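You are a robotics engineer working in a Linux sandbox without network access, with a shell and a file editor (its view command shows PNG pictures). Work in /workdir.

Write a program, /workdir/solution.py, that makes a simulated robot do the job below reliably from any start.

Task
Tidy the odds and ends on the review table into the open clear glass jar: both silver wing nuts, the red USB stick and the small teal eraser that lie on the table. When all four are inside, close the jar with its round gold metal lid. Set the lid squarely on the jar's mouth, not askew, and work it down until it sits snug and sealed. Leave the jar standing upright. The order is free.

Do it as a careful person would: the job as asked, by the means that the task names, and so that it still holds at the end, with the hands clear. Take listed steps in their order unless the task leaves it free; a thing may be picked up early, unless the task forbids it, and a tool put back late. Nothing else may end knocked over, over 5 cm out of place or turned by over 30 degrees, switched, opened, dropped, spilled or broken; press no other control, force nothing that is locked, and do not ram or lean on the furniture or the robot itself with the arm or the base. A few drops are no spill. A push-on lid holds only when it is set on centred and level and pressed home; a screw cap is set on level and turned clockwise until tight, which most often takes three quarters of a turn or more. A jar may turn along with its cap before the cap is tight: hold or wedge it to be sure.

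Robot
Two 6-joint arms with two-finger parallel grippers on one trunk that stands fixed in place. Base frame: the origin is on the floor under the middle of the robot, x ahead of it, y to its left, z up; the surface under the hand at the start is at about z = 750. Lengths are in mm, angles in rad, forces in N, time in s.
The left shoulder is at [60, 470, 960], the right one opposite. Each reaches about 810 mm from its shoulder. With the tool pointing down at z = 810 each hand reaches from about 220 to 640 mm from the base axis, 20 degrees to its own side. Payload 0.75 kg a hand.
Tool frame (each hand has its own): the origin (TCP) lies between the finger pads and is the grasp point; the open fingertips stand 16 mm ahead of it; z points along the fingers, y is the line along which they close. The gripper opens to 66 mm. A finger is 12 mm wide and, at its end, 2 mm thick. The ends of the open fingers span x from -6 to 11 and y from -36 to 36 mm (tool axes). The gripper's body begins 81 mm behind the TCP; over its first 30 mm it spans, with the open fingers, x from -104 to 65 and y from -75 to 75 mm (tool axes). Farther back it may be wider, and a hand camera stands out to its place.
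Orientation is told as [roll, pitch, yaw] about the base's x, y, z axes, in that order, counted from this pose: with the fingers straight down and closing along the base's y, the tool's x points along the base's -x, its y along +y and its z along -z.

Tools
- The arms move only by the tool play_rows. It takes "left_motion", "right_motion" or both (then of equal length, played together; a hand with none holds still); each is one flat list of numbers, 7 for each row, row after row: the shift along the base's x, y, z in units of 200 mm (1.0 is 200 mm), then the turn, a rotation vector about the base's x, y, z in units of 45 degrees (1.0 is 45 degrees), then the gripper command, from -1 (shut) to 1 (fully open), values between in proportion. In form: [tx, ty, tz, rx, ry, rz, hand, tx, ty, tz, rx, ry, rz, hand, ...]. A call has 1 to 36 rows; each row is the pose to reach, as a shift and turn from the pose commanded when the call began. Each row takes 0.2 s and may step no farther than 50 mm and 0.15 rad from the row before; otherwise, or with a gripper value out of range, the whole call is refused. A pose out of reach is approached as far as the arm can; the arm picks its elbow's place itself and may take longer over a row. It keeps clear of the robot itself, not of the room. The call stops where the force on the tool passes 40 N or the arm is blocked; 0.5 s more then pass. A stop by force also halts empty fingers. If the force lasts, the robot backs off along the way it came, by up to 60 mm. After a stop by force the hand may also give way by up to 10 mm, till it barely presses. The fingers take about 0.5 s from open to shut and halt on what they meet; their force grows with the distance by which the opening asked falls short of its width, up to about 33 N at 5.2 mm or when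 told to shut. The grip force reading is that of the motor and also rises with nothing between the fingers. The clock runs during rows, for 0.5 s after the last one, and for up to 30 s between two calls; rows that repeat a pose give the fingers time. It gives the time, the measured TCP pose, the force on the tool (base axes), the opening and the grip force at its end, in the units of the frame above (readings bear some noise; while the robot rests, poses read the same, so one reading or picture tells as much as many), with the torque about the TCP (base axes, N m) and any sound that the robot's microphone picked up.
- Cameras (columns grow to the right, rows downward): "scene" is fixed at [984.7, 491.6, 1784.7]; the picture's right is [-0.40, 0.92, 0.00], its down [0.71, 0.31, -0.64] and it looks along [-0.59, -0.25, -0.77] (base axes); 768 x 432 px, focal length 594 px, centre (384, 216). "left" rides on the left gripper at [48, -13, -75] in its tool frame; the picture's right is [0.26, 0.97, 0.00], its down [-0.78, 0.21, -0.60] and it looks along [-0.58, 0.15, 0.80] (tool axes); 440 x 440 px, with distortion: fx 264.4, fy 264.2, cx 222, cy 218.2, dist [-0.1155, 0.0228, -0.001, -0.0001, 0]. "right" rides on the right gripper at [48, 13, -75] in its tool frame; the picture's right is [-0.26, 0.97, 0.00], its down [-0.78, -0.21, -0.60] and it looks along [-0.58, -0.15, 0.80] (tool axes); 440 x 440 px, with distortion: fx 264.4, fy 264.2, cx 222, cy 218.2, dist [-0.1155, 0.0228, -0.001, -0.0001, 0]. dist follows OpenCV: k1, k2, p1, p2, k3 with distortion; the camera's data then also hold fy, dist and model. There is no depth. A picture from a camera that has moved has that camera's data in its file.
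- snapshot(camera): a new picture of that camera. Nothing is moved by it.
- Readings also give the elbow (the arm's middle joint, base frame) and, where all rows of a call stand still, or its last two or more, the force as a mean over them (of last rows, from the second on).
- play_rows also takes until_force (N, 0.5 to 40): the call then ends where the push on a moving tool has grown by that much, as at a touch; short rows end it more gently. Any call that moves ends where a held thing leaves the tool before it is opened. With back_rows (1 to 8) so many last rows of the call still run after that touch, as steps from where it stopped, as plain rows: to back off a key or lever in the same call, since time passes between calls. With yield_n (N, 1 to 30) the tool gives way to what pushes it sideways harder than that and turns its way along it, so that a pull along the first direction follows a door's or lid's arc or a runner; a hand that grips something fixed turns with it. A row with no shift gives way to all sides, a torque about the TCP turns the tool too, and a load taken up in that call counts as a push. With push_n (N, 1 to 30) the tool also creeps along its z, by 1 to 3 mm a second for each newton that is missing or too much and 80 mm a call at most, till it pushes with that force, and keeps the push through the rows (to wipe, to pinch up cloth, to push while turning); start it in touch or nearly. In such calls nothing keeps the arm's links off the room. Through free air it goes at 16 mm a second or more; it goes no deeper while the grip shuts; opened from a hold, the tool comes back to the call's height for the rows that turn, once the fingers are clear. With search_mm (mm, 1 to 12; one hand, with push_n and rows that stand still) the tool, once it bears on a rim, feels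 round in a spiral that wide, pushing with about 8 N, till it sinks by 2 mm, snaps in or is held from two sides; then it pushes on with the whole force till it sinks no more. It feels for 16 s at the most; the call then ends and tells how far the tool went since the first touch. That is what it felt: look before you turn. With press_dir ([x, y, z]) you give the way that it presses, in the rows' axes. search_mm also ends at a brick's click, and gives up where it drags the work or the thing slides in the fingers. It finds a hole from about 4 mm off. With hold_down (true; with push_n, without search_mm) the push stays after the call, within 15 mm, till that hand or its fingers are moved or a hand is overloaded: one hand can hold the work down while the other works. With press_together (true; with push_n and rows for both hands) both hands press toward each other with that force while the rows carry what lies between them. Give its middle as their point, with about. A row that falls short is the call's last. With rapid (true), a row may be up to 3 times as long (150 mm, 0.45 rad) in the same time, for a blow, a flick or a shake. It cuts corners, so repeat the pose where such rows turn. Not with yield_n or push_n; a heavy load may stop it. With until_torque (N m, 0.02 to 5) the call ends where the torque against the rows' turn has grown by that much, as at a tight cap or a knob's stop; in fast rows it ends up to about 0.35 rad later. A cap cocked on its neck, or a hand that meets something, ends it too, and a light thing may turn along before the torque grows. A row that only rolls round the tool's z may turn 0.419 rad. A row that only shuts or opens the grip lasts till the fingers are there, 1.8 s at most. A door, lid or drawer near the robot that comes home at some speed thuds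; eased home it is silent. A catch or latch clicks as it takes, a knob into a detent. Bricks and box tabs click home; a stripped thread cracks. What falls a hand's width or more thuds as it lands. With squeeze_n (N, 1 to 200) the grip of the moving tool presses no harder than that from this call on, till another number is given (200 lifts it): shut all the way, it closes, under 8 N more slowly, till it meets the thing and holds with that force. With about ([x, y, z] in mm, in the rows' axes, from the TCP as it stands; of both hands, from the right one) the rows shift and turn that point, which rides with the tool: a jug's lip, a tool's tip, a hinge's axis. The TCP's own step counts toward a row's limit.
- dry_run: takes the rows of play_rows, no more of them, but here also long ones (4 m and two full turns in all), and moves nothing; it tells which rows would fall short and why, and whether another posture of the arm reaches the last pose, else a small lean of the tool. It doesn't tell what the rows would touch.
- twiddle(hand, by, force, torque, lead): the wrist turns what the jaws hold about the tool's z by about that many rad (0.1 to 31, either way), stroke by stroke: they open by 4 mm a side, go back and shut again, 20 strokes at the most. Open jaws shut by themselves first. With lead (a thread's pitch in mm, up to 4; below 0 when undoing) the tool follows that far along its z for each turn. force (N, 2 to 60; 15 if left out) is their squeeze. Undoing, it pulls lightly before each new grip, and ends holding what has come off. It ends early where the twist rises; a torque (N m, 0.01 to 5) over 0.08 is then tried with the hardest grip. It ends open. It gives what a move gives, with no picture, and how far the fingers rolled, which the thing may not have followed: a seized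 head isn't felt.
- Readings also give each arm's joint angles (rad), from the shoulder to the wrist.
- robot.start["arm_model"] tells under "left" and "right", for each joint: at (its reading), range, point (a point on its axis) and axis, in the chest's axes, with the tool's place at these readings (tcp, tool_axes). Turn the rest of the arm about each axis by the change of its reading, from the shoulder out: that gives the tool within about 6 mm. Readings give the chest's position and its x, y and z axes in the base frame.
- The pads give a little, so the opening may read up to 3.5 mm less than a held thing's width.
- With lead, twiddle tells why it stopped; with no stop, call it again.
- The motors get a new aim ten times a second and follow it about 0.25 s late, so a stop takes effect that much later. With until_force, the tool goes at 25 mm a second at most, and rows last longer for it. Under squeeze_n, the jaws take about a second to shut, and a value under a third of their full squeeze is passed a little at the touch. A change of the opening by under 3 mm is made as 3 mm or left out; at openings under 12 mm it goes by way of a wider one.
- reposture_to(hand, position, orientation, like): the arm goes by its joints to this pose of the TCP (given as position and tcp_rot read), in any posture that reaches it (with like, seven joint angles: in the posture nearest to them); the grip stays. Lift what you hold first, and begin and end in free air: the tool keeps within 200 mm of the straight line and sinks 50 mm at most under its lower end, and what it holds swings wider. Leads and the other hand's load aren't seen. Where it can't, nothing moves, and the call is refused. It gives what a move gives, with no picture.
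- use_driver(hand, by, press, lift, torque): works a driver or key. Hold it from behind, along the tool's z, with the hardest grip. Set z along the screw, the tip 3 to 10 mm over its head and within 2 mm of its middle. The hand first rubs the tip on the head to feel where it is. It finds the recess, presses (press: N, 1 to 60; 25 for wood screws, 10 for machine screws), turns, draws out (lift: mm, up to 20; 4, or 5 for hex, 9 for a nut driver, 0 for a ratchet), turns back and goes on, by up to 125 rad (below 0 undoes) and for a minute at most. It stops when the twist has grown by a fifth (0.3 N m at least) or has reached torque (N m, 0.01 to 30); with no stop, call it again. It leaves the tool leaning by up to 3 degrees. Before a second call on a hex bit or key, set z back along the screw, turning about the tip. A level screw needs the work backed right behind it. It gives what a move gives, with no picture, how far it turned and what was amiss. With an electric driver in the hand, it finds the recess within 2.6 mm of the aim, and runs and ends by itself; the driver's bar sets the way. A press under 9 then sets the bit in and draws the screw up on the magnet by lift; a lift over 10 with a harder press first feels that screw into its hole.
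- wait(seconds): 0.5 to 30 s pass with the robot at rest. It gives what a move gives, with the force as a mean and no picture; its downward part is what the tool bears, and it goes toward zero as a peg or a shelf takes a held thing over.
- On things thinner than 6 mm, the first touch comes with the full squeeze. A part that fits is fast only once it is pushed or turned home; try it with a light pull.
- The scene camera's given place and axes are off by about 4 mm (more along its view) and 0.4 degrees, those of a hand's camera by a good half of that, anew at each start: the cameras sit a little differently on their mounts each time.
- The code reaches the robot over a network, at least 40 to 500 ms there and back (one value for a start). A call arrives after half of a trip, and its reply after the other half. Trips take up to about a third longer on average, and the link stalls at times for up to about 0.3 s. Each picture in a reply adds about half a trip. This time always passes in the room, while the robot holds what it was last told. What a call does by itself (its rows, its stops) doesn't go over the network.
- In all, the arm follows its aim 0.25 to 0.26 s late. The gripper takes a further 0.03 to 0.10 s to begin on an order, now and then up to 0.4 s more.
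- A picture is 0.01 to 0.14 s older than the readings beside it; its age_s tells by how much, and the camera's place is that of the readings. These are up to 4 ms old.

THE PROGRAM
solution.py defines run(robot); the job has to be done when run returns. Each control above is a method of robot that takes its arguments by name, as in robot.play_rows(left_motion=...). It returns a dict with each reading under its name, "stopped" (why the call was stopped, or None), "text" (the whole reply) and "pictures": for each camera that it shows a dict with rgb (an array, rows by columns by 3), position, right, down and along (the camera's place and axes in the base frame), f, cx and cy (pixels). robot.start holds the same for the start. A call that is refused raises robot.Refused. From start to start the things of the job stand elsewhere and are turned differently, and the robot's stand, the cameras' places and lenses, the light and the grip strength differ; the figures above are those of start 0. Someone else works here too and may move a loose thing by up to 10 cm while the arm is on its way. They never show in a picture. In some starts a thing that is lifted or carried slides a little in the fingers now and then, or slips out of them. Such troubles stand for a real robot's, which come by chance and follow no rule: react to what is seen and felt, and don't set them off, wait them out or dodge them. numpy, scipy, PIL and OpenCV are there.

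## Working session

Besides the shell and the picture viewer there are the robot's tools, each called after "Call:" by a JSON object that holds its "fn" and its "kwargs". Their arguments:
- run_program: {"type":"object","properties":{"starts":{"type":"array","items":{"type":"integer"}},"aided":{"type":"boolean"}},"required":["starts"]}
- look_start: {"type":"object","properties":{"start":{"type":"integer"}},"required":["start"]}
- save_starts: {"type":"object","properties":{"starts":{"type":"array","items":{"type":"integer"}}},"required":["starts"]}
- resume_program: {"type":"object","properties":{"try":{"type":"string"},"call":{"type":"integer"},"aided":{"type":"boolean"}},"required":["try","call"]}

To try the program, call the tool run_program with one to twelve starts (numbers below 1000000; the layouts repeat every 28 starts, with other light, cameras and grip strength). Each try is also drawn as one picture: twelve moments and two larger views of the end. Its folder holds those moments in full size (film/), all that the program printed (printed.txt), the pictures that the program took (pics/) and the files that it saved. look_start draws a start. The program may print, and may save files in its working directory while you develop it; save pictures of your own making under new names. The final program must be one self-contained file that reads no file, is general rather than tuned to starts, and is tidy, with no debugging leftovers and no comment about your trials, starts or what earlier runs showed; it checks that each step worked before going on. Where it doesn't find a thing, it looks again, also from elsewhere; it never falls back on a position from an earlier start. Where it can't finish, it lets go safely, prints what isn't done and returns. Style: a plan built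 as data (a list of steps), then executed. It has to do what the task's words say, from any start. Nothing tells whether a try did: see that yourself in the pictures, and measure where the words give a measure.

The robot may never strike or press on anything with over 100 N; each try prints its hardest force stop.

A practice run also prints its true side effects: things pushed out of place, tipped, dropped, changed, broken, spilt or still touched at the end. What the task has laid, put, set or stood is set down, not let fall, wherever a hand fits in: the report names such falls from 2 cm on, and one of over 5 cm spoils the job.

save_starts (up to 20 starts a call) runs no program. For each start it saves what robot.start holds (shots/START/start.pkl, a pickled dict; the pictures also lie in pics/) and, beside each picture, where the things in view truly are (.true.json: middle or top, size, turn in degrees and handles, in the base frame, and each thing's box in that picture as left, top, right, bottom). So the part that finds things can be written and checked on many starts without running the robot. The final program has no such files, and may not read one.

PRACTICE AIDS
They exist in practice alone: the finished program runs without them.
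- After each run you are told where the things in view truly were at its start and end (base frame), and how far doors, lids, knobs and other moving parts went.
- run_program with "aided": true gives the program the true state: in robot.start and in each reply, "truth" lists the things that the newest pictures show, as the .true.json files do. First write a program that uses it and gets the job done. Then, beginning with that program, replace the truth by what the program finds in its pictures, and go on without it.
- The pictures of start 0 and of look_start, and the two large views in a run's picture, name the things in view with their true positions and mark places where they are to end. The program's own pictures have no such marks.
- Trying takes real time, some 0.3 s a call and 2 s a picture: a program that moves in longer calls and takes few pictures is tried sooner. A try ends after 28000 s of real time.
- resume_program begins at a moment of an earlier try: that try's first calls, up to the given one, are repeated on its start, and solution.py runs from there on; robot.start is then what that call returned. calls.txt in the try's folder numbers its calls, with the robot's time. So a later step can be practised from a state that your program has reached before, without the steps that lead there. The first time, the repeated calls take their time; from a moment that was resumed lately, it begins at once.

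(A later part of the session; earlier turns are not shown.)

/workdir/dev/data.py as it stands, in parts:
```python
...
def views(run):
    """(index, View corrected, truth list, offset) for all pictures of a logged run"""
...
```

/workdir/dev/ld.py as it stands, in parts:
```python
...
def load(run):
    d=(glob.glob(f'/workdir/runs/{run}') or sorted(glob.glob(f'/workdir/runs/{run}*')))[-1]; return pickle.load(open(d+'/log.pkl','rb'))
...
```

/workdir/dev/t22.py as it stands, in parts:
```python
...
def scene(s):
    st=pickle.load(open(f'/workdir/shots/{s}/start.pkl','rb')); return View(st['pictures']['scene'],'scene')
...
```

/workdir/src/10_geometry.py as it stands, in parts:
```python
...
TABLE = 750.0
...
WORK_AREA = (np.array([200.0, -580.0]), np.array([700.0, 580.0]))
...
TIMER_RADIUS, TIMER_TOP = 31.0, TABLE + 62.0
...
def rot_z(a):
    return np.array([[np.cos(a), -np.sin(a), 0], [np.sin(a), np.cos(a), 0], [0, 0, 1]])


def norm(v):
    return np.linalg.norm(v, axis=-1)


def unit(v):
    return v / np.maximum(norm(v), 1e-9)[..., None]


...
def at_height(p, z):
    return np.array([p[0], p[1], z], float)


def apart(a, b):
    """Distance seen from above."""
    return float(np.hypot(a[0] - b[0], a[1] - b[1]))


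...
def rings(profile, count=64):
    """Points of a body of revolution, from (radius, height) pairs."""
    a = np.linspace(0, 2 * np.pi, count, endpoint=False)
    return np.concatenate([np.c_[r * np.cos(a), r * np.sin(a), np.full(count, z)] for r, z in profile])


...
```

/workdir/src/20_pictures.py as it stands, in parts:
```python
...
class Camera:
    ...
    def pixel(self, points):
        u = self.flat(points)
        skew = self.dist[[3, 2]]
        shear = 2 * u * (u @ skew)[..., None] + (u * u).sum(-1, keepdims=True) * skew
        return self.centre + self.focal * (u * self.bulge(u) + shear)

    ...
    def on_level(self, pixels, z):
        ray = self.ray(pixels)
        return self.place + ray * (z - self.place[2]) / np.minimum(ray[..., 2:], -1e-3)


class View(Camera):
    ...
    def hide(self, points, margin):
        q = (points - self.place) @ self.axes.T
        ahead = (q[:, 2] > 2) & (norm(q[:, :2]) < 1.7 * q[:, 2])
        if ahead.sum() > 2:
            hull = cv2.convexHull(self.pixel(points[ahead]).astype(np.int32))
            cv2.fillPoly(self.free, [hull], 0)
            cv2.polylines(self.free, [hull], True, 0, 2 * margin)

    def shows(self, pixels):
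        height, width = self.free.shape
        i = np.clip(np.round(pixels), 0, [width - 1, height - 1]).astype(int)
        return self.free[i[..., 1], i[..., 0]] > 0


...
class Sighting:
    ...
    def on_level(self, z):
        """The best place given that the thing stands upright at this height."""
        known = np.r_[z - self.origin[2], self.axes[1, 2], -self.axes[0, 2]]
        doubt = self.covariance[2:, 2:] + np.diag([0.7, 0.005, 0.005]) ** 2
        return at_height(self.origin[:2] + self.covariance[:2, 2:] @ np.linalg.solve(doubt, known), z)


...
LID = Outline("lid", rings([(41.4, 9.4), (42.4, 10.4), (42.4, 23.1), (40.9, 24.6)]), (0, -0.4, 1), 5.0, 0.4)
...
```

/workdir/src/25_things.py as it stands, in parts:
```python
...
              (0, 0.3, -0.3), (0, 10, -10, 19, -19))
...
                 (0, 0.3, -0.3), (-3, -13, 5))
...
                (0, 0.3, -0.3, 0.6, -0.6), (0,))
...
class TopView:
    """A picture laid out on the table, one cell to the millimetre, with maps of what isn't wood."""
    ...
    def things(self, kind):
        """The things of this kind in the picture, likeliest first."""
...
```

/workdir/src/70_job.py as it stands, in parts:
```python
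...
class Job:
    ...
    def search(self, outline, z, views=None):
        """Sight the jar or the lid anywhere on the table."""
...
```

```bash
cd /workdir; cat src/20_pictures.py src/25_things.py src/30_calibration.py
```

```text
# ---------------------------------------------------------------- pictures

CAMERA_MOUNT = {"left": (np.array([47.7, -12.6, -74.6]), turn(np.radians([31.17, 23.98, -72.44]))),
                "right": (np.array([47.7, 12.6, -74.8]), turn(np.radians([25.68, 33.35, -100.82])))}


class Camera:
    """A lens and its place; `axes` holds the picture's right, down and along as rows."""

    def __init__(self, picture):
        self.place = np.array(picture["position"], float)
        self.axes = Rotation.from_matrix([picture[k] for k in ("right", "down", "along")]).as_matrix()
        self.focal = np.array([picture["f"], picture.get("fy", picture["f"])], float)
        self.centre = np.array([picture["cx"], picture["cy"]], float) - 0.5
        self.dist = np.array(picture.get("dist", np.zeros(5)), float)

    def flat(self, points):
        q = (points - self.place) @ self.axes.T
        return q[..., :2] / np.maximum(q[..., 2:], 1.0)

    def bulge(self, u):
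        k1, k2, _, _, k3 = self.dist
        r = np.minimum((u * u).sum(-1, keepdims=True), 4)
        return 1 + r * (k1 + r * (k2 + r * k3))

    def pixel(self, points):
        u = self.flat(points)
        skew = self.dist[[3, 2]]
        shear = 2 * u * (u @ skew)[..., None] + (u * u).sum(-1, keepdims=True) * skew
        return self.centre + self.focal * (u * self.bulge(u) + shear)

    def ray(self, pixels):
        seen = u = (np.asarray(pixels, float) - self.centre) / self.focal
        for _ in range(12):
            u = seen / self.bulge(u)
        return unit(np.concatenate([u, np.ones_like(u[..., :1])], -1) @ self.axes)

    def on_level(self, pixels, z):
        ray = self.ray(pixels)
        return self.place + ray * (z - self.place[2]) / np.minimum(ray[..., 2:], -1e-3)


class View(Camera):
    """A picture with its colour gradients and a mask of what the robot does not hide."""

    def __init__(self, picture, name, joints=None):
        super().__init__(picture)
        self.name, self.joints = name, joints
        self.given = (self.place, self.axes)
        self.rgb = np.ascontiguousarray(picture["rgb"][..., :3], np.uint8)
        self.free = np.pad(np.ones(np.array(self.rgb.shape[:2]) - 6, np.uint8), 3)
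        r, g, b = cv2.GaussianBlur(self.rgb.astype(np.float32), (0, 0), 0.8).transpose(2, 0, 1)
        self.colour = np.stack([0.7 * (r + g + b) / 3, r - g, g - b], -1)
        self.gx, self.gy = cv2.Sobel(self.colour, -1, 1, 0) / 8, cv2.Sobel(self.colour, -1, 0, 1) / 8
        self.edge_maps = {}

    def hide(self, points, margin):
        q = (points - self.place) @ self.axes.T
        ahead = (q[:, 2] > 2) & (norm(q[:, :2]) < 1.7 * q[:, 2])
        if ahead.sum() > 2:
            hull = cv2.convexHull(self.pixel(points[ahead]).astype(np.int32))
            cv2.fillPoly(self.free, [hull], 0)
            cv2.polylines(self.free, [hull], True, 0, 2 * margin)

    def shows(self, pixels):
        height, width = self.free.shape
        i = np.clip(np.round(pixels), 0, [width - 1, height - 1]).astype(int)
        return self.free[i[..., 1], i[..., 0]] > 0


def normals(view, points, tangents, inside):
    """Unit normals in the picture to a curve, pointing toward `inside`."""
    pixels = view.pixel(points)
    d = unit(view.pixel(points + tangents / 2) - view.pixel(points - tangents / 2))
    n = np.c_[-d[:, 1], d[:, 0]]
    return n * np.sign(((view.pixel(inside) - pixels) * n).sum(1, keepdims=True))


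def silhouette(view, body, count):
    """Evenly spread points on the outline of a convex body, and their inward normals."""
    u = view.flat(body)
    hull = cv2.convexHull((u * 1000).astype(np.float32), returnPoints=False)[:, 0]
    hull = np.r_[hull, hull[0]]
    arc = np.r_[0, np.cumsum(norm(np.diff(u[hull], axis=0)))]
    t = np.linspace(0, arc[-1], 2 * count + 1)
    curve = np.stack([np.interp(t, arc, body[hull, k]) for k in range(3)], -1)
    points = curve[1::2]
    return points, normals(view, points, np.diff(curve[::2], axis=0), body.mean(0))


class Outline:
    """A thing known by its edges. `tint` is the way its colour differs from what lies around it."""

    def __init__(self, name, body, tint, contrast, least_score):
        self.name, self.body, self.tint = name, body, np.array(tint)
        self.contrast, self.least_score = contrast, least_score
        self.middle = (body.min(0) + body.max(0)) / 2

    def edges(self, view, origin, axes):
        return silhouette(view, origin + self.body @ axes.T, 110)

    def strength(self, along, across):
        size = norm(along)
        return size * np.clip(0.65 + along @ self.tint / (size + 1e-6), 0.15, 1), norm(across)

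    def edge_map(self, view, sector):
        if (self, sector) not in view.edge_maps:
            c, s = np.cos(sector * np.pi / 12), np.sin(sector * np.pi / 12)
            along, across = self.strength(c * view.gx + s * view.gy, c * view.gy - s * view.gx)
            e = np.maximum(along - across, 0).astype(np.float32)
            e = cv2.GaussianBlur(e / (e + self.contrast), (0, 0), 0.8)
            view.edge_maps[self, sector] = np.where(view.free > 0, e, 0.12)
        return view.edge_maps[self, sector]

    def sweep(self, view, points, inward, radius):
        """The shift in the picture at which the edges match best, with its score."""
        total = np.zeros((2 * radius + 1,) * 2, np.float32)
        sectors = np.round(np.arctan2(inward[:, 1], inward[:, 0]) * 12 / np.pi).astype(int) % 24
        for (x, y), sector in zip(view.pixel(points), sectors):
            total += cv2.warpAffine(self.edge_map(view, sector), np.array([[1, 0, radius - x], [0, 1, radius - y]]),
                                    total.shape, borderValue=0.12)
        y, x = np.unravel_index(total.argmax(), total.shape)
        return total.max() / len(points), np.array([x - radius, y - radius])

    def search(self, view, z):
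        """Sightings of the thing anywhere within the work area at this height, likeliest first."""
        matches = []
        for x, y in itertools.product(*(np.arange(a + 40, b, 80) for a, b in zip(*WORK_AREA))):
            guess = np.array([x, y, z])
            ray, pixel = guess + self.middle - view.place, view.pixel(guess + self.middle)
            if unit(ray) @ view.axes[2] > 0.7 and view.shows(pixel):
                radius = int(50 * view.focal[0] / norm(ray))
                score, shift = self.sweep(view, *self.edges(view, guess, np.eye(3)), radius)
                matches.append((score, view.on_level(pixel + shift, z + self.middle[2]) - self.middle))
        matches.sort(key=lambda match: -match[0])
        doubt = dict(radius=6, depth=0, wobble=0.01) if view.name == "scene" else dict(radius=20, depth=0.1)
        found = [self.locate(view, guess, **doubt) for _, guess in matches[:8]]
        return sorted(filter(None, found), key=lambda seen: -seen.score)

    def snap(self, view, points, inward, reach):
        """The picture's edge near each point, whether there is one, and whether the point is in sight."""
        pixels, t = view.pixel(points), np.arange(-reach - 0.5, reach + 0.51, 0.25)
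        line = (pixels[:, None] + t[None, :, None] * inward[:, None]).astype(np.float32)
        gx, gy = (cv2.remap(g, line[..., 0], line[..., 1], cv2.INTER_CUBIC) for g in (view.gx, view.gy))
        nx, ny = inward[:, None, :1], inward[:, None, 1:]
        along, across = self.strength(nx * gx + ny * gy, nx * gy - ny * gx)
        e = along[:, 1:-1]
        peak = (e >= along[:, 2:]) & (e >= along[:, :-2]) & (e > 1.3 * across[:, 1:-1])
        value = e * peak * np.exp(-0.5 * (t[1:-1] / reach) ** 2)
        hits = pixels + t[value.argmax(1) + 1, None] * inward
        in_sight = view.shows(pixels) & view.shows(hits)
        return hits, in_sight & (value.max(1) > 0.4 * self.contrast), in_sight

    def locate(self, view, origin, axes=np.eye(3), radius=12, depth=0.04, wobble=0.05):
        """Fit the thing's place and tilt, starting from a guess; None if its edges aren't there."""
        score, guess, offset = -1, origin, axes @ self.middle
        for k in np.arange(-depth, depth + 1e-6, 0.02) + 1:
            middle = view.place + (origin + offset - view.place) * k
            match, shift = self.sweep(view, *self.edges(view, middle - offset, axes), radius)
            if match > score:
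                ray = view.ray(view.pixel(middle) + shift)
                score, guess = match, view.place + ray * norm(middle - view.place) - offset
        x, spread = np.r_[guess, 0, 0], np.r_[[5 + 2 * depth * norm(guess - view.place)] * 3, wobble, wobble]
        start = x.copy()
        for reach in (4, 3, 2, 1.5):
            tilted = turn([*x[3:], 0]) @ axes
            points, inward = self.edges(view, x[:3], tilted)
            hits, found, in_sight = self.snap(view, points, inward, reach)
            if found.sum() < 20:
                return None
            own = ((points - x[:3]) @ tilted @ axes.T)[found]

            def residuals(y):
                miss = view.pixel(y[:3] + own @ turn([*y[3:], 0]).T) - hits[found]
                return np.r_[(miss * inward[found]).sum(1), 0.5 * (y - start) / spread]

            fit = least_squares(residuals, x, loss="cauchy", f_scale=reach / 4, x_scale=[1, 1, 1, 0.01, 0.01])
            x = fit.x
        share = (np.abs(fit.fun[:-5]) < 0.9).sum() / in_sight.sum()
        if share < 0.6:
            return None
        return Sighting(view.name, view.joints, view.given, (view.place, view.axes), x[:3], turn([*x[3:], 0]) @ axes,
                        np.linalg.inv(fit.jac.T @ fit.jac) * 0.6 ** 2, score, share, in_sight.mean())


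class JarOutline(Outline):
    """The jar also shows the near side of its mouth."""

    def edges(self, view, origin, axes):
        points, inward = super().edges(view, origin, axes)
        eye = (view.place - origin) @ axes
        if norm(eye[:2]) < 60 or eye[2] < JAR_HEIGHT + 15:
            return points, inward
        a = np.arctan2(eye[1], eye[0]) + np.linspace(-0.75, 0.75, 30) * np.arccos(JAR_RADIUS / norm(eye[:2]))
        radial, mouth = np.c_[np.cos(a), np.sin(a), 0 * a] @ axes.T, origin + JAR_HEIGHT * axes[:, 2]
        lip = mouth + JAR_BORE * radial
        return np.r_[points, lip], np.r_[inward, -normals(view, lip, np.cross(axes[:, 2], radial), mouth)]


class FingerOutline(Outline):
    """Three straight edges of each open finger, in tool axes."""
    LINES = [((8.21, 3.24, 15.29), (13.82, 14.55, -11.85), 25), ((7.48, 0.05, 16.72), (-2.51, 0.01, 16.4), 10),
             ((-2.43, 0.19, 14.47), (-20.19, 5.02, -35.98), 30)]

    def edges(self, view, origin, axes):
        points = np.concatenate([np.linspace(a, b, n) for a, b, n in self.LINES]) + [0, OPEN / 2, 0]
        tangents = np.concatenate([np.tile(unit(np.subtract(b, a)), (n, 1)) for a, b, n in self.LINES])
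        inside = np.tile([0, OPEN / 2 + 8, -15], (len(points), 1))
        points, tangents, inside = (np.r_[a, a * [1, -1, 1]] @ axes.T for a in (points, tangents, inside))
        return origin + points, normals(view, origin + points, tangents, origin + inside)


@dataclass
class Sighting:
    """A thing's pose as one picture shows it, with the camera's pose as given and as then assumed."""
    camera: str
    joints: np.ndarray
    given: tuple
    assumed: tuple
    origin: np.ndarray
    axes: np.ndarray
    covariance: np.ndarray
    score: float
    share: float
    in_sight: float

    def tilt(self):
        return float(np.arccos(np.clip(self.axes[2, 2], -1, 1)))

    def on_level(self, z):
        """The best place given that the thing stands upright at this height."""
        known = np.r_[z - self.origin[2], self.axes[1, 2], -self.axes[0, 2]]
        doubt = self.covariance[2:, 2:] + np.diag([0.7, 0.005, 0.005]) ** 2
        return at_height(self.origin[:2] + self.covariance[:2, 2:] @ np.linalg.solve(doubt, known), z)


JAR = JarOutline("jar", rings([(39.8, 0.4), (41.9, 1.3), (42.6, 3.4), (42.6, 93.6), (41.8, 94.5)]),
                 (-0.2, -1, 0), 3.0, 0.2)
LID = Outline("lid", rings([(41.4, 9.4), (42.4, 10.4), (42.4, 23.1), (40.9, 24.6)]), (0, -0.4, 1), 5.0, 0.4)
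FINGERS = FingerOutline("fingers", np.zeros((1, 3)), (-0.7, -0.7, 0), 5.0, 0.0)


# ---------------------------------------------------------------- small things

def block(length, width, height):
    """Points (x, y, z, weight) of a coloured block."""
    points = box((-length / 2, length / 2), (-width / 2, width / 2), (0, height), spacing=0.8)
    return np.c_[points, np.ones(len(points))]


def wing_nut(upright):
    """Points (x, y, z, weight) of a wing nut. What faces up looks grey; the sides mirror the table."""
    a, r, y = (g.ravel() for g in np.meshgrid(np.linspace(0, 2 * np.pi, 80), np.linspace(0, 1, 12), (-1.2, 0, 1.2)))
    wing = np.c_[9.5 * r * np.cos(a), y, 4.5 * r * np.sin(a)] @ rot_y(-0.7).T + [11.5, 0, 12]
    ridge = (r > 0.85) & (np.sin(a + 0.3) > 0)
    boss = rings([(6, z) for z in np.arange(0, 10, 0.7)] + [(radius, 10) for radius in np.arange(0, 6.1, 0.7)])
    points = np.r_[wing, wing * [-1, 1, 1], boss]
    if upright:
        return np.c_[points, np.where(np.r_[ridge, ridge, boss[:, 2] == 10], 1, 0.45)]
    return np.c_[(points - [0, 0, 7]) @ rot_x(np.pi / 2).T + [0, 0, 5], np.ones(len(points))]


@dataclass(frozen=True)
class Kind:
    """A sort of small thing: how it looks and how it may be gripped.

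    `shapes` are what stands out in the map named `colour`, for each way that the thing can rest.
    It may be there from a strength of `faintest` on, and shows plainly from `plain` on.
    `tail` is the length of its uncoloured end. `twists` and `shifts` are allowed errors of a grasp.
    """
    name: str
    size: tuple
    colour: str
    faintest: float
    plain: float
    shapes: tuple = field(compare=False)
    tail: float
    twists: tuple
    shifts: tuple

    @property
    def opening(self):
        return self.size[1] + 20


ERASER = Kind("eraser", (62, 22, 12), "teal", 0.03, 0.2, (block(38, 22, 12), block(38, 12, 22)), 24,
              (0, 0.3, -0.3), (0, 10, -10, 19, -19))
USB_STICK = Kind("USB stick", (58, 18, 9), "red", 0.12, 0.28, (block(44, 17, 9),), 14,
                 (0, 0.3, -0.3), (-3, -13, 5))
WING_NUT = Kind("wing nut", (38, 14, 19), "metal", 0.12, 0.15, (wing_nut(True), wing_nut(False)), 0,
                (0, 0.3, -0.3, 0.6, -0.6), (0,))


@dataclass
class Thing:
    """A small thing on the table, and how well a picture shows it. Its yaw points to its uncoloured end."""
    kind: Kind
    place: np.ndarray
    yaw: float
    score: float
    strength: float
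    crowding: float = 0.0
    whole: bool = False
    distinct: bool = False

    @property
    def promise(self):
        return self.score + min(self.strength, 0.25) - 0.3 * min(self.crowding, 0.7)

    @property
    def plain(self):
        return self.score > 0.6 and self.strength > self.kind.plain

    def agrees(self, other):
        return apart(self.place, other.place) < 5 and abs(np.sin(self.yaw - other.yaw)) < 0.3

    def corners(self):
        length, width, height = self.kind.size
        return self.place + box((-length / 2, length / 2), (-width / 2, width / 2), (0, height)) @ rot_z(self.yaw).T


class TopView:
    """A picture laid out on the table, one cell to the millimetre, with maps of what isn't wood."""
    HALF, PLAY = 36, 10

    def __init__(self, view, low, high):
        margin = self.HALF + self.PLAY
        self.eye, self.low = view.place, np.array(low[:2], float) - margin
        x, y = np.meshgrid(*(np.arange(a, b + margin) for a, b in zip(self.low, high)), indexing="ij")
        points = np.stack([x, y, np.full_like(x, TABLE)], -1)
        pixels = view.pixel(points).astype(np.float32)
        self.free = view.shows(pixels) & (unit(points - self.eye) @ view.axes[2] > 0.55)
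        rgb = cv2.remap(view.rgb, pixels[..., 0], pixels[..., 1], cv2.INTER_CUBIC, borderMode=cv2.BORDER_REPLICATE)
        tone, near, ground = (self.tones(cv2.medianBlur(rgb, k)) for k in (1, 25, 75))
        metal = np.hypot(0.6 * (tone - near)[..., 0], (tone - near)[..., 1])
        maps = {"teal": -tone[..., 1] - np.abs(tone[..., 2] + 0.02) / 2,
                "red": np.minimum((tone - ground) @ np.float32([0, 1, -2]), tone[..., 1] - 0.15 - np.abs(tone[..., 2])),
                "metal": metal, "pale": metal + (ground - tone)[..., 1]}
        self.maps = {name: np.maximum(image, 0) * self.free for name, image in maps.items()}
        slopes = np.concatenate([cv2.Sobel(tone, -1, *order) / 8 for order in ((1, 0), (0, 1))], -1)
        self.edges = norm(slopes * np.tile([0.6, 1, 1], 2))
        self.light = tone[..., 0].copy()
        self.rgb = rgb  # DEV

    @staticmethod
    def tones(rgb):
        """Lightness, red against green, and green against blue."""
        r, g, b = np.log(cv2.GaussianBlur(rgb.astype(np.float32), (0, 0), 0.9) + 15).transpose(2, 0, 1)
        return np.stack([(r + g + b) / 3, r - g, g - b], -1)

    def cells(self, points):
        scale = (self.eye[2] - TABLE) / (self.eye[2] - points[..., 2:])
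        return self.eye[:2] + (points - self.eye)[..., :2] * scale - self.low

    def sample(self, image, points):
        i = np.clip(np.round(self.cells(points)), 0, np.array(self.free.shape) - 1).astype(int)
        return image[i[:, 0], i[:, 1]]

    def match(self, image, peak, shape, yaw):
        """How well a shape at this yaw fits the map near a peak, and where."""
        z = shape[:, 2].max() / 2
        shrink = (self.eye[2] - TABLE - z) / (self.eye[2] - TABLE)
        guess = at_height(self.eye[:2] + (peak + self.low - self.eye[:2]) * shrink, TABLE)
        cells = np.round(self.cells(guess + shape[:, :3] @ rot_z(yaw).T) - peak).astype(int)
        pattern = np.zeros((2 * self.HALF + 1,) * 2, np.float32)
        order = np.argsort(shape[:, 3])
        pattern[tuple(np.clip(cells[order] + self.HALF, 0, 2 * self.HALF).T)] = shape[order, 3]
        pattern = cv2.GaussianBlur(cv2.morphologyEx(pattern, cv2.MORPH_CLOSE, np.ones((3, 3))), (0, 0), 1.3)
        reach = self.HALF + self.PLAY
        window = image[peak[0] - reach:peak[0] + reach + 1, peak[1] - reach:peak[1] + reach + 1]
        scores = cv2.matchTemplate(window, pattern, cv2.TM_CCOEFF_NORMED)
        shift = np.array(np.unravel_index(scores.argmax(), scores.shape)) - self.PLAY
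        return float(scores.max()), guess + at_height(shift * shrink, 0), yaw, shape

    def crowding(self, points):
        """How sharp the edges just outside a shape are, compared with its own."""
        inside = np.zeros(self.free.shape, np.uint8)
        cv2.fillConvexPoly(inside, cv2.convexHull(self.cells(points)[:, ::-1].astype(np.int32)), 1)
        distance = cv2.distanceTransform(1 - inside, cv2.DIST_L2, 3)
        around = (distance > 6) & (distance < 12)
        if self.free[around].mean() < 0.7:
            return 0.5
        return np.percentile(self.edges[around & self.free], 97) / np.percentile(self.edges[distance < 2], 90)

    def bore(self, place):
        """How well the picture shows a light ring around a dark hole on top of a nut at this place."""
        x, y = self.cells(place + 10 * UP).astype(int)
        radius = np.hypot(*np.mgrid[-6:7, -6:7])
        pattern = cv2.GaussianBlur(np.float32((radius > 3.3) & (radius < 6.3)) + np.float32(radius > 6.3) / 2, (0, 0), 1)
        return cv2.matchTemplate(self.light[x - 10:x + 12, y - 10:y + 12], pattern, cv2.TM_CCOEFF_NORMED).max()

    def things(self, kind):
        """The things of this kind in the picture, likeliest first."""
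        image, margin, found = self.maps[kind.colour], self.HALF + self.PLAY, []
        peaks = np.pad(cv2.GaussianBlur(image, (0, 0), 5)[margin:-margin, margin:-margin], margin)
        for _ in range(40):
            peak = np.array(np.unravel_index(peaks.argmax(), peaks.shape))
            strength = peaks.max()
            if strength < kind.faintest:
                break
            cv2.circle(peaks, peak[::-1].tolist(), 28, 0, -1)
            around = np.round(peak + rings([(38, 0), (44, 0)])[:, :2]).astype(int)
            if image[tuple(around.T)].mean() > 0.22 * strength:
                continue
            _, _, yaw, shape = max((self.match(image, peak, shape, yaw) for shape in kind.shapes
                                    for yaw in np.radians(np.arange(0, 360, 24))), key=lambda m: m[0])
            score, place, yaw, _ = max((self.match(image, peak, shape, yaw + d)
                                        for d in np.radians(np.arange(-12, 13, 3))), key=lambda m: m[0])
            if kind.tail:
                tail = block(kind.tail - 8, 8, 1)[:, :3] + [kind.size[0] / 2 + 1, 0, 0.7 * kind.size[2]]
                ends = [self.sample(self.maps["pale"], place + tail @ rot_z(a).T).mean() for a in (yaw, yaw + np.pi)]
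                yaw += np.pi * np.argmax(ends)
                place = place + kind.tail / 2 * heading(yaw)
            thing = Thing(kind, place, yaw, score, strength)
            thing.whole = self.sample(self.free, thing.corners()).all()
            thing.crowding = self.crowding(thing.corners() if kind.tail else place + shape[:, :3] @ rot_z(yaw).T)
            if kind.tail:
                thing.distinct = thing.crowding < 0.8
            else:
                thing.distinct = thing.crowding < 0.3 or self.bore(place) > 0.56
            found.append(thing)
        found.sort(key=lambda thing: -thing.promise)
        return [a for k, a in enumerate(found) if all(apart(a.place, b.place) > 20 for b in found[:k])]


# ---------------------------------------------------------------- calibration

class Calibration:
    """The errors of the arms and cameras, fitted to sightings of things that stand still.

    An arm has six joint offsets, a shift and a turn of its foot, and a turn of its camera.
    The scene camera has a shift and a turn. A landmark is an upright thing at a known height.
    """
    ARM_SPREAD = np.r_[np.radians([0.8, 0.6, 0.7, 3, 2, 2]), 6, 6, 4, np.radians([0.15] * 3 + [0.15] * 3)]
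    SPREAD = {"left": ARM_SPREAD, "right": ARM_SPREAD, "scene": np.r_[4, 4, 5, np.radians([0.3] * 3)]}

    def __init__(self):
        self.error = {name: np.zeros_like(spread) for name, spread in self.SPREAD.items()}
        self.mount_shifts = {side: [] for side in SIDE}
        self.landmarks, self.sightings = [], []

    def true_pose(self, side, q):
        e = self.error[side]
        p, axes = forward(side, q + e[:6])
        foot = turn(e[9:12])
        return SHOULDER[side] + foot @ (p - SHOULDER[side]) + e[6:9], foot @ axes

    def joints_for(self, side, p, axes, like=None):
        """The joint readings at which the tool truly has this pose; None if it is out of reach."""
        e = self.error[side]
        back = turn(-e[9:12])
        q = inverse(side, SHOULDER[side] + back @ (p - e[6:9] - SHOULDER[side]), back @ axes, like)
        if q is None or (q - e[:6] < JOINT_LIMITS[:, 0]).any() or (q - e[:6] > JOINT_LIMITS[:, 1]).any():
            return None
        return q - e[:6]

    def mount_shift(self, side):
        return np.median(self.mount_shifts[side], axis=0) if self.mount_shifts[side] else np.zeros(3)

    def camera_pose(self, name, joints, given):
        e, (place, axes) = self.error[name], given
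        if name == "scene":
            return place + e[:3], axes @ turn(-e[3:])
        (p0, axes0), (p1, axes1) = forward(name, joints), self.true_pose(name, joints)
        return (p1 + axes1 @ ((place - p0) @ axes0 + self.mount_shift(name)),
                axes @ axes0 @ turn(-e[12:]) @ axes1.T)

    def correct(self, view):
        view.place, view.axes = self.camera_pose(view.name, view.joints, view.given)

    def measure_mount(self, side, picture):
        """Find from the open fingers in a picture where the camera really sits on the hand."""
        if len(self.mount_shifts[side]) == 4:
            return
        view = View(picture, side)
        view.place, view.axes = CAMERA_MOUNT[side]
        seen = FINGERS.locate(view, np.zeros(3), radius=24, depth=0.08, wobble=0.001)
        if seen and seen.share > 0.8:
            self.mount_shifts[side].append(-seen.origin)

    def landmark(self, place):
        self.landmarks.append(np.array(place, float))
        return len(self.landmarks) - 1

    def add(self, seen, landmark):
        ray = seen.origin - seen.assumed[0]
        distance = norm(ray)
        covariance = seen.covariance + np.diag([0.4 + 0.001 * distance] * 3 + [0.008] * 2) ** 2
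        covariance[:3, :3] += np.outer(ray, ray) * (3e-5 * distance) ** 2
        self.sightings.append((seen, landmark, np.linalg.inv(np.linalg.cholesky(covariance))))

    def misfits(self):
        rows = []
        for seen, landmark, weight in self.sightings:
            place, axes = self.camera_pose(seen.camera, seen.joints, seen.given)
            change = seen.assumed[1].T @ axes
            origin = seen.assumed[0] + change @ (self.landmarks[landmark] - place)
            lean = change[:, 2] - seen.axes[:, 2]
            rows.append(weight @ np.r_[origin - seen.origin, -lean[1], lean[0]])
        return np.array(rows)

    def is_sound(self):
        """Whether each arm has enough sightings that the fit explains."""
        good = [seen.camera for (seen, _, _), misfit in zip(self.sightings, norm(self.misfits())) if misfit < 4]
        return all(good.count(side) >= 6 for side in SIDE)

    def solve(self):
        """Fit all errors and landmarks; sightings that disagree with the rest count for little."""
        def unpack(x):
            for name, spread in self.SPREAD.items():
                self.error[name], x = x[:len(spread)] * spread, x[len(spread):]
            self.landmarks = [at_height(xy, old[2]) for xy, old in zip(x.reshape(-1, 2), self.landmarks)]

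        def residuals(x):
            unpack(x)
            return np.r_[self.misfits().ravel(), x[:len(errors)], (x[len(errors):] - places) / 50]

        errors = np.concatenate([self.error[name] / spread for name, spread in self.SPREAD.items()])
        places = np.ravel([p[:2] for p in self.landmarks])
        x = np.r_[errors, places]
        for scales in ((20, 10, 5, 4), (4, 3, 3)):
            r = residuals(x)
            jacobian = np.array([residuals(x + 1e-3 * e) - r for e in np.eye(len(x))]).T / 1e-3
            n = 5 * len(self.sightings)
            for scale in scales:
                weight = np.ones(len(r))
                weight[:n] = np.repeat(1 / np.hypot(1, norm(r[:n].reshape(-1, 5)) / scale), 5)
                x = x - np.linalg.lstsq(jacobian * weight[:, None], r * weight, rcond=None)[0]
                r = residuals(x)
```

```bash
cd /workdir/dev; ls; cat sum.py ld.py data.py moved.py show.py; cat t32.py t33.py t34.py; ls ../runs* ../tries* 2>/dev/null | head -40
```

```text
a1.py
base.py
build.sh
cal.pkl
cam.py
crops.py
data.py
e1.py
e2.py
e3.py
job0.py
kin.py
kinds0.py
ld.py
mont.py
moved.py
show.py
sum.py
t1.py
t10.py
t11.py
t12.py
t13.py
t14.py
t15.py
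t16.py
t17.py
t18.py
t19.py
t2.py
t20.py
t21.py
t22.py
t23.py
t24.py
t25.py
t26.py
t27.py
t28.py
t29.py
t3.py
t30.py
t31.py
t32.py
t33.py
t34.py
t35.py
t36.py
t37.py
t4.py
t5.py
t6.py
t7.py
t8.py
t9.py
tail_dev.py
vis.py
x1.py
x2.py
x3.py
x4.py
x5.py
from ld import *
import re
for d in sorted(glob.glob(f'/workdir/runs/{sys.argv[1]}*')):
    if not os.path.exists(d+'/notes.txt'): print(d,'no notes'); continue
    print('#',os.path.basename(d))
    for l in open(d+'/notes.txt'):
        if re.search(sys.argv[2],l): print('  ',re.sub(r' +',' ',l.replace('array','').rstrip())[:int(sys.argv[3]) if len(sys.argv)>3 else 150])
import glob,pickle,sys,json,os
for f in sorted(glob.glob('/workdir/src/[1-8]*.py')): exec(compile(open(f).read(),f,'exec'))
np.set_printoptions(precision=2, suppress=True, linewidth=170)
def load(run):
    d=(glob.glob(f'/workdir/runs/{run}') or sorted(glob.glob(f'/workdir/runs/{run}*')))[-1]; return pickle.load(open(d+'/log.pkl','rb'))
def grid(o,c):
    o=list(o)
    while len(o)%c: o.append(o[0]*0)
    return np.vstack([np.hstack(o[i:i+c]) for i in range(0,len(o),c)])
def things(s):
    d={}
    for t in json.load(open(f'/workdir/shots/{s}/pics/000_scene.true.json'))['things']: d.setdefault(t['name'],[]).append(t)
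    return d
from ld import *
def views(run):
    """(index, View corrected, truth list, offset) for all pictures of a logged run"""
    L=load(run); cal=Calibration(); off=np.zeros(3)
    for n,kw,r in L:
        for k,v in kw.get('_keep',[]):
            if k=='cal': cal.error,cal.mount_shifts,cal.landmarks=v
            if k=='off': off=v
    reading=L[0][2]
    for i,(n,kw,r) in enumerate(L):
        if 'time' in r: reading=r
        if n!='snapshot': continue
        name=kw['camera']; q=None if name=='scene' else read_joints(reading,name)
        v=View(r['pictures'][name],name,q); cal.correct(v)
        if name!='scene':
            p,A=cal.true_pose(name,q)
            for s in (1,-1): v.hide(p+finger_points(reading[name+'_width'],s)@A.T,6)
        else:
            pass
        yield i,v,r.get('truth',[]),off
from ld import *
for run in sys.argv[1:]:
    L=load(run); last={}; t=0; rd=L[0][2]
    for i,(n,kw,r) in enumerate(L):
        if 'time' in r: rd=r
        for th in r.get('truth',[]):
            if th['name'] in ('glass storage jar','lid','eraser','usb stick','kitchen timer'):
                c=np.array(th['centre'])
                if th['name'] in last and norm(c-last[th['name']][0])>2: print(run,last[th['name']][1],'->',i,round(rd['time']),th['name'],last[th['name']][0],c,'L',np.round(rd['left_position']),'R',np.round(rd['right_position']))
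                last[th['name']]=(c,i)
import sys
from ld import *
# show.py run cols scale idx...
L=load(sys.argv[1]);o=[];sc=float(sys.argv[3])
for i in map(int,sys.argv[4:]):
    for h,pic in L[i][2]['pictures'].items():
        if i==0 and h!='scene': continue
        im=pic['rgb'][...,::-1]
        im=im[::-1,::-1] if h!='scene' else cv2.copyMakeBorder(im[:,164:604],0,8,0,0,0)
        im=cv2.resize(im,None,fx=sc,fy=sc,interpolation=cv2.INTER_CUBIC if sc>1 else cv2.INTER_AREA);cv2.putText(im,f'{i} {h}',(4,14),0,.5,(0,255,255));o.append(im)
cv2.imwrite('/workdir/pics/a.png',grid(o,int(sys.argv[2])))
from t22 import *
R={k.name:[] for k in (ERASER,USB_STICK,WING_NUT)}
for s in range(40):
    v=scene(s); T=things(s)
    lid=max(LID.search(v,TIMER_TOP),key=lambda f:f.score).on_level(TIMER_TOP); off=at_height(lid-T['lid'][0]['centre'],0); jar=at_height(T['glass storage jar'][0]['centre'],TABLE)+off
    v.hide(jar+rings([(42.5,0),(42.5,45)]),1); v.hide(at_height(lid,TABLE)+rings([(31,0),(31,62)]),2); v.hide(lid+rings([(42.5,0),(42.5,25)]),2)
    tv=TopView(v,*WORK_AREA)
    for k in (ERASER,USB_STICK,WING_NUT):
        R[k.name].append((s,len(T[k.name.lower()]),[(any(apart(f.place-off,t['centre'])<30 for t in T[k.name.lower()]),f.score,float(f.strength),float(f.info['crowd']),f.place[:2],f.info['ground'],float(f.info['bore'])) for f in tv.things(k)]))
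pickle.dump(R,open('/tmp/R.pkl','wb'))
from ld import *
R=pickle.load(open('/tmp/R.pkl','rb'))
for k,X in R.items():
  print(k,'true crowd',np.percentile([f[3] for s,n,F in X for f in F if f[0]],[50,90,100]),'missing',[s for s,n,F in X if sum(f[0] for f in F)<n])
  for name,key in (('score',lambda f:f[1]),('-.2c',lambda f:f[1]-.2*f[3]),('-.4c',lambda f:f[1]-.4*f[3]),('-.3c+str',lambda f:f[1]-.3*f[3]+min(f[2],.25)),('-.3c+str+b',lambda f:f[1]-.3*f[3]+min(f[2],.25)+.3*f[6])):
    worst=[]
    for s,n,F in X:
        o=sorted(F,key=lambda f:-key(f)); idx=[i for i,f in enumerate(o) if f[0]]
        if idx and idx[-1]-len(idx)+1: worst.append((s,idx[-1]-len(idx)+1))
    print('  ',name,worst)
from data import *
R={k.name:([],[]) for k in (ERASER,USB_STICK,WING_NUT)}
for run in sorted(os.path.basename(d) for d in glob.glob('../runs/012_*'))+['010_start16','010_start23','010_start14','010_start5']:
    L=load(run); cal0=[i for i,(n,kw,r) in enumerate(L) if any(k=='cal' for k,v in kw.get('_keep',[]))][-1]
    timer=[t for t in L[0][2]['truth'] if t['name']=='lid'][0]['centre']
    for i,v,T,off in views(run):
        if v.name=='scene' or i<cal0: continue
        jar=[t for t in T if t['name']=='glass storage jar']
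        if jar: v.hide(at_height(jar[0]['centre'],TABLE)+off+rings([(44,0),(44,45)]),2)
        v.hide(at_height(timer,TABLE)+rings([(33,0),(33,62)]),3); v.hide(at_height(timer,TIMER_TOP)+rings([(44,0),(44,25)]),3)
        c=v.on_level(np.array([222,130.]),TABLE)
        if norm(c-v.place)>330: continue
        tv=TopView(v,c-140,c+140)
        for k in (ERASER,USB_STICK,WING_NUT):
          if any(t['name']==k.name.lower() and 800<t['foot_top_z'][1] for t in T): continue
          for f in tv.things(k):
            if not f.plain: continue
            ts=[t for t in T if t['name']==k.name.lower() and apart(np.array(t['centre'])+off,f.place)<30]
            if not ts and not f.distinct: continue
            kk=np.round(tv.cells(f.place+7*UP)).astype(int); crop=np.pad(tv.rgb*tv.free[...,None],((90,90),(90,90),(0,0)))[kk[0]+40:kk[0]+140,kk[1]+40:kk[1]+140][...,::-1].copy()
            cv2.putText(crop,f'{k.name[0]} {f.score:.2f} {f.crowding:.2f} {int(f.whole)}',(1,9),0,.33,(0,255,255))
            err=ts and ((f.place-ts[0]['centre']-off)[:2]@rot_z(f.yaw)[:2,:2])
            R[k.name][0 if ts else 1].append((run,i,f,crop,err))
o=[]
for k,(P,N) in R.items():
    print(k,len(P),len(N),'not distinct',[(x[0],x[1]) for x in P if not x[2].distinct])
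    o+=[x[3] for x in N][:26]+[x[3]*0+255 for x in P[:1]]+[x[3] for x in P if k!='wing nut' and x[2].whole and abs(x[4][0])>8][:6]+[x[3]*0+128 for x in P[:1]]
cv2.imwrite('/workdir/pics/a.png',grid(o,13))
../runs:
003_start0
004_start5
005_start12
005_start21
005_start3
006_start12
007_start12
008_start16
008_start2
008_start23
009_start16
009_start2
009_start7
010_start14
010_start16
010_start23
010_start5
011_start42
011_start44
012_start11
012_start20
012_start26
012_start34
012_start38
012_start42
013_start45
013_start46
013_start47
013_start48
```

```bash
cd /workdir/dev; cat > t38.py <<'EOF'
from data import *
import sys
R={k.name:[] for k in (ERASER,USB_STICK)}
runs=sorted(os.path.basename(d) for d in glob.glob('../runs/01[023]_*'))
cache='/tmp/hv.pkl'
for run in runs:
    try: L=load(run)
    except Exception as e: print(run,e); continue
    c0=[i for i,(n,kw,r) in enumerate(L) if any(k=='cal' for k,v in kw.get('_keep',[]))]
    if not c0: continue
    cal0=c0[-1]
    timer=[t for t in L[0][2]['truth'] if t['name']=='lid'][0]['centre']
    cal=[v for k,v in L[cal0][1]['_keep'] if k=='cal'][0]
    off=at_height(cal[2][1]-timer,0)
    for i,v,T,_ in views(run):
        if v.name=='scene' or i<cal0: continue
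        jar=[t for t in T if t['name']=='glass storage jar']
        if jar: v.hide(at_height(jar[0]['centre'],TABLE)+off+rings([(44,0),(44,45)]),2)
        v.hide(at_height(timer,TABLE)+off+rings([(33,0),(33,62)]),3); v.hide(at_height(timer,TIMER_TOP)+off+rings([(44,0),(44,25)]),3)
        for k in (ERASER,USB_STICK):
            for t in T:
                if t['name']!=k.name.lower() or t['foot_top_z'][1]>775: continue
                c=np.array(t['centre'])+off
                if jar and apart(t['centre'],jar[0]['centre'])<45: continue
                if norm(c-v.place)>270 or not v.shows(v.pixel(c)) or unit(c-v.place)@v.axes[2]<.7: continue
                tv=TopView(v,c-60,c+60)
                F=[f for f in tv.things(k) if f.plain and apart(f.place,c)<40]
                F.sort(key=lambda f:apart(f.place,c))
                if not F: R[k.name].append((run,i,None)); continue
                f=F[0]; e=(f.place-c)[:2]@rot_z(f.yaw)[:2,:2]
                R[k.name].append((run,i,(e,f.score,f.whole,f.distinct,f.strength,len(F))))
for k,X in R.items():
    ok=[x for x in X if x[2] and x[2][2]]
    E=np.array([x[2][0] for x in ok])
    print(k,len(X),'missed',[(x[0],x[1]) for x in X if not x[2]],'whole',len(ok),'mean',E.mean(0),'sd',E.std(0),'max',abs(E).max(0),'score',np.percentile([x[2][1] for x in ok],[0,10,50]),'str',np.percentile([x[2][4] for x in ok],[0,10,50]))
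    print('   big',[(x[0],x[1],x[2][0],round(x[2][1],2)) for x in ok if abs(x[2][0]).max()>4], 'notdistinct',[(x[0],x[1]) for x in ok if not x[2][3]])
EOF
time python3 t38.py
```

```text
eraser 36 missed [] whole 25 mean [0.94 0.44] sd [3.11 1.76] max [10.95  7.87] score [0.76 0.87 0.91] str [0.31 0.43 0.54]
   big [('010_start14', 35, array([9.57, 7.87]), 0.91), ('010_start16', 35, array([-10.95,   0.9 ]), 0.76)] notdistinct []
USB stick 28 missed [('013_start47', 76), ('013_start47', 86)] whole 25 mean [ 1.89 -0.61] sd [2.43 1.82] max [5.06 4.93] score [0.82 0.83 0.89] str [0.29 0.32 0.5 ]
   big [('010_start14', 57, array([ 2.63, -4.02]), 0.87), ('010_start14', 59, array([ 3.29, -4.93]), 0.84), ('013_start45', 60, array([ 4.34, -0.76]), 0.89), ('013_start47', 70, array([5.06, 0.45]), 0.83), ('013_start47', 80, array([5.02, 0.44]), 0.83), ('013_start47', 90, array([5.  , 0.48]), 0.84)] notdistinct []
real	0m7.532s
user	0m6.906s
sys	0m0.585s
```

```bash
cd /workdir; python3 - <<'EOF'
import re
p='src/25_things.py'; s=open(p).read()
s=s.replace('''        self.maps = {name: np.maximum(image, 0) * self.free for name, image in maps.items()}
''','''        for name in ("teal", "red"):
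            maps[name] = cv2.morphologyEx(maps[name], cv2.MORPH_CLOSE, self.LETTERING)
        self.maps = {name: np.maximum(image, 0) * self.free for name, image in maps.items()}
''')
s=s.replace('''    HALF, PLAY = 36, 10
''','''    HALF, PLAY = 36, 14
    LETTERING = cv2.getStructuringElement(cv2.MORPH_ELLIPSE, (9, 9))
''')
open(p,'w').write(s)
EOF
cd dev; python3 t38.py; cat t22.py | head -20
```

```text
eraser 36 missed [] whole 25 mean [0.88 0.35] sd [2.94 1.7 ] max [10.03  7.73] score [0.79 0.92 0.95] str [0.41 0.56 0.71]
   big [('010_start14', 35, array([9.16, 7.73]), 0.95), ('010_start16', 35, array([-10.03,  -0.2 ]), 0.79)] notdistinct []
USB stick 28 missed [] whole 28 mean [ 1.   -0.45] sd [2.26 1.83] max [11.44  4.45] score [0.93 0.95 0.96] str [0.35 0.38 0.52]
   big [('010_start14', 57, array([ 0.49, -4.45]), 0.97), ('010_start14', 59, array([ 0.49, -4.18]), 0.96), ('012_start20', 60, array([11.44, -1.92]), 0.94)] notdistinct []
from ld import *
def scene(s):
    st=pickle.load(open(f'/workdir/shots/{s}/start.pkl','rb')); return View(st['pictures']['scene'],'scene')
def top(view,xs,ys,z):
    g=np.stack(np.meshgrid(np.arange(*xs),np.arange(*ys),[z],indexing='ij'),-1)[:,:,0].astype(float)
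    m=view.pixel(g).astype(np.float32)
    return cv2.remap(view.rgb,m[...,0],m[...,1],cv2.INTER_CUBIC,borderMode=cv2.BORDER_REPLICATE)
if __name__=='__main__':
    o=[]
    for s in range(40):
        v=scene(s); T=things(s)
        for t in T['wing nut']+T['usb stick']+T['eraser']:
            c=t['centre']; im=top(v,(c[0]-40,c[0]+40),(c[1]-40,c[1]+40),c[2]+2)[...,::-1].copy(); cv2.putText(im,str(s),(1,9),0,.33,(0,255,255)); o.append(im)
    cv2.imwrite('/workdir/pics/a.png',grid(o,16))
```

```bash
cd /workdir/dev; cat > t39.py <<'EOF'
from t22 import *
bad={k.name:[] for k in (ERASER,USB_STICK,WING_NUT)}
import time
t0=time.time()
for s in range(40):
    v=scene(s); T=things(s)
    lid=max(LID.search(v,TIMER_TOP),key=lambda f:f.score).on_level(TIMER_TOP); off=at_height(lid-T['lid'][0]['centre'],0); jar=at_height(T['glass storage jar'][0]['centre'],TABLE)+off
    v.hide(jar+rings([(42.5,0),(42.5,45)]),1); v.hide(at_height(lid,TABLE)+rings([(31,0),(31,62)]),2); v.hide(lid+rings([(42.5,0),(42.5,25)]),2)
    tv=TopView(v,*WORK_AREA)
    for k in (ERASER,USB_STICK,WING_NUT):
        F=tv.things(k); n=len(T[k.name.lower()])
        idx=[i for i,f in enumerate(F) if any(apart(f.place-off,t['centre'])<30 for t in T[k.name.lower()])]
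        if idx[:n]!=list(range(n)): bad[k.name].append((s,idx,len(F)))
print(bad,time.time()-t0)
EOF
python3 t39.py
```

```text
{'eraser': [], 'USB stick': [], 'wing nut': [(9, [0, 2], 22), (33, [0, 2], 17)]} 91.44926118850708
```

```bash
cd /workdir/dev; python3 sum.py 013 'lid|hold' 170 | head -90
```

```text
# 013_start45
   [0] == find the jar and the lid, and calibrate on them
   [138] == set the lid on the jar
   [144] lid right [ 1. 0.3 -0. ] [-0.3 0.3 0. ] 0.98 0.7 1.0
   [147] lid grip [-0.2 -0.6 -1.5] 24.9
   [149] lid right [1. 0.9 1.6] [ 2.4 -3.4 -0.2] 0.88 0.38 0.81
   [149] hold [ 2.9 -4.7 49.4] [ 0.7 97.7 -21.4]
   [154] lid right [0.8 1.2 0.7] [-7.9 4.4 0.1] 0.74 0.38 0.83
   [154] hold [ 2.7 -5.3 49.4] [ 0.4 97.7 -21.2]
   [158] lid down [1.3 0.5 3.6] 24.9
   [161] == square the lid in the jar's mouth
   [166] lid left [ 0.4 -0.7 -2.1] [-0.5 -0.2 0. ] 0.99 0.73 1.0
   [166] == press the lid home
   [174] lid left [ 0.7 -0.3 -3.5] [-0.4 -0.2 0. ] 0.96 0.71 1.0
# 013_start46
   [0] == find the jar and the lid, and calibrate on them
   [128] == set the lid on the jar
   [134] lid right [-1.1 -0.2 0.4] [0.1 0.6 0. ] 0.98 0.67 1.0
   [137] lid grip [2.2 1.3 0.5] 16.7
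   [139] !! the fingers have missed the lid
   [139] == set the lid on the jar
   [147] lid right [6.1 3.9 0.5] [0.1 0.6 0. ] 0.98 0.67 1.0
   [149] lid right [ 0.2 -0.3 0.5] [0. 0.5 0. ] 0.95 0.69 1.0
   [152] lid grip [ 0.9 1.6 -1.2] 25.1
   [154] lid right [0.9 1.7 1.4] [ 1.2 -2.4 -0. ] 0.91 0.45 0.82
   [154] hold [ 2.4 -5.6 47.7] [ -0.1 98.2 -18.9]
   [157] lid right [1.1 1.8 0.6] [-6.3 6.1 0. ] 0.91 0.47 0.83
   [157] hold [ 2. -5.9 47.9] [ -0.2 98.2 -19. ]
   [159] lid down [-0.6 -0. 1. ] 25.1
   [162] == square the lid in the jar's mouth
   [166] lid right [ 0.6 -0.2 -1.2] [ 0.7 -0.5 0. ] 0.98 0.75 1.0
   [166] == press the lid home
   [176] lid right [ 0.9 0.5 -2.2] [ 0.5 -0.3 0. ] 0.97 0.75 1.0
# 013_start47
   [0] == find the jar and the lid, and calibrate on them
   [151] == set the lid on the jar
   [157] lid right [ 0.6 -0.8 0.2] [-0.1 0.1 0. ] 0.98 0.69 1.0
   [160] lid grip [-0.4 0.3 -0.8] 24.7
   [162] lid right [-4.3 -3.1 1.6] [-0.1 -0.2 -0. ] 0.84 0.5 0.81
   [162] hold [ 2.3 -6.6 42.5] [ 0.6 98.9 -14.5]
   [165] lid right [ 0.3 0.2 -1.2] [-9.2 5.6 -0. ] 0.96 0.47 0.82
   [165] hold [ 2.1 -8.4 48.6] [ 0. 99.4 -11.3]
   [169] lid right [-0.2 0.1 -0.9] [-7.8 5. -0. ] 0.93 0.47 0.82
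   [169] hold [ 2.4 -8.2 48.2] [ -0.1 99.4 -11.1]
   [174] lid down [-1.2 0.8 -0.1] 24.3
   [177] == square the lid in the jar's mouth
   [182] lid left [ 0.8 2.4 -1.8] [-0.7 -0.3 0. ] 0.99 0.66 1.0
   [182] == press the lid home
   [192] lid left [ 0.6 0.5 -3.2] [-0.8 -0.3 0. ] 0.96 0.69 1.0
# 013_start48
   [0] == find the jar and the lid, and calibrate on them
   [115] == set the lid on the jar
   [122] lid right [ 0.3 -0.3 0.4] [0.2 0.2 0. ] 0.98 0.69 1.0
   [125] lid grip [ 0. 1. -2.] 25.0
   [127] lid right [2.8 1.9 2.2] [ 3.9 -6.2 -0.3] 0.92 0.4 0.82
   [127] hold [ 1.3 -3.4 50.1] [ 0.9 96.4 -26.6]
   [133] lid right [2.8 1.6 1.5] [-5.1 7.6 -0.3] 0.98 0.47 0.82
   [133] hold [ 1.3 -3.4 49.4] [ 1.1 96.5 -26.4]
   [138] lid down [-0.1 0.4 2. ] 25.0
   [141] == square the lid in the jar's mouth
   [145] lid right [ 2.8 1.8 -2.2] [ 0.9 -0.8 0. ] 0.98 0.76 1.0
   [145] == press the lid home
   [158] lid right [ 0.2 -0.1 -3.3] [ 0.6 -0.3 0. ] 0.99 0.77 1.0
```

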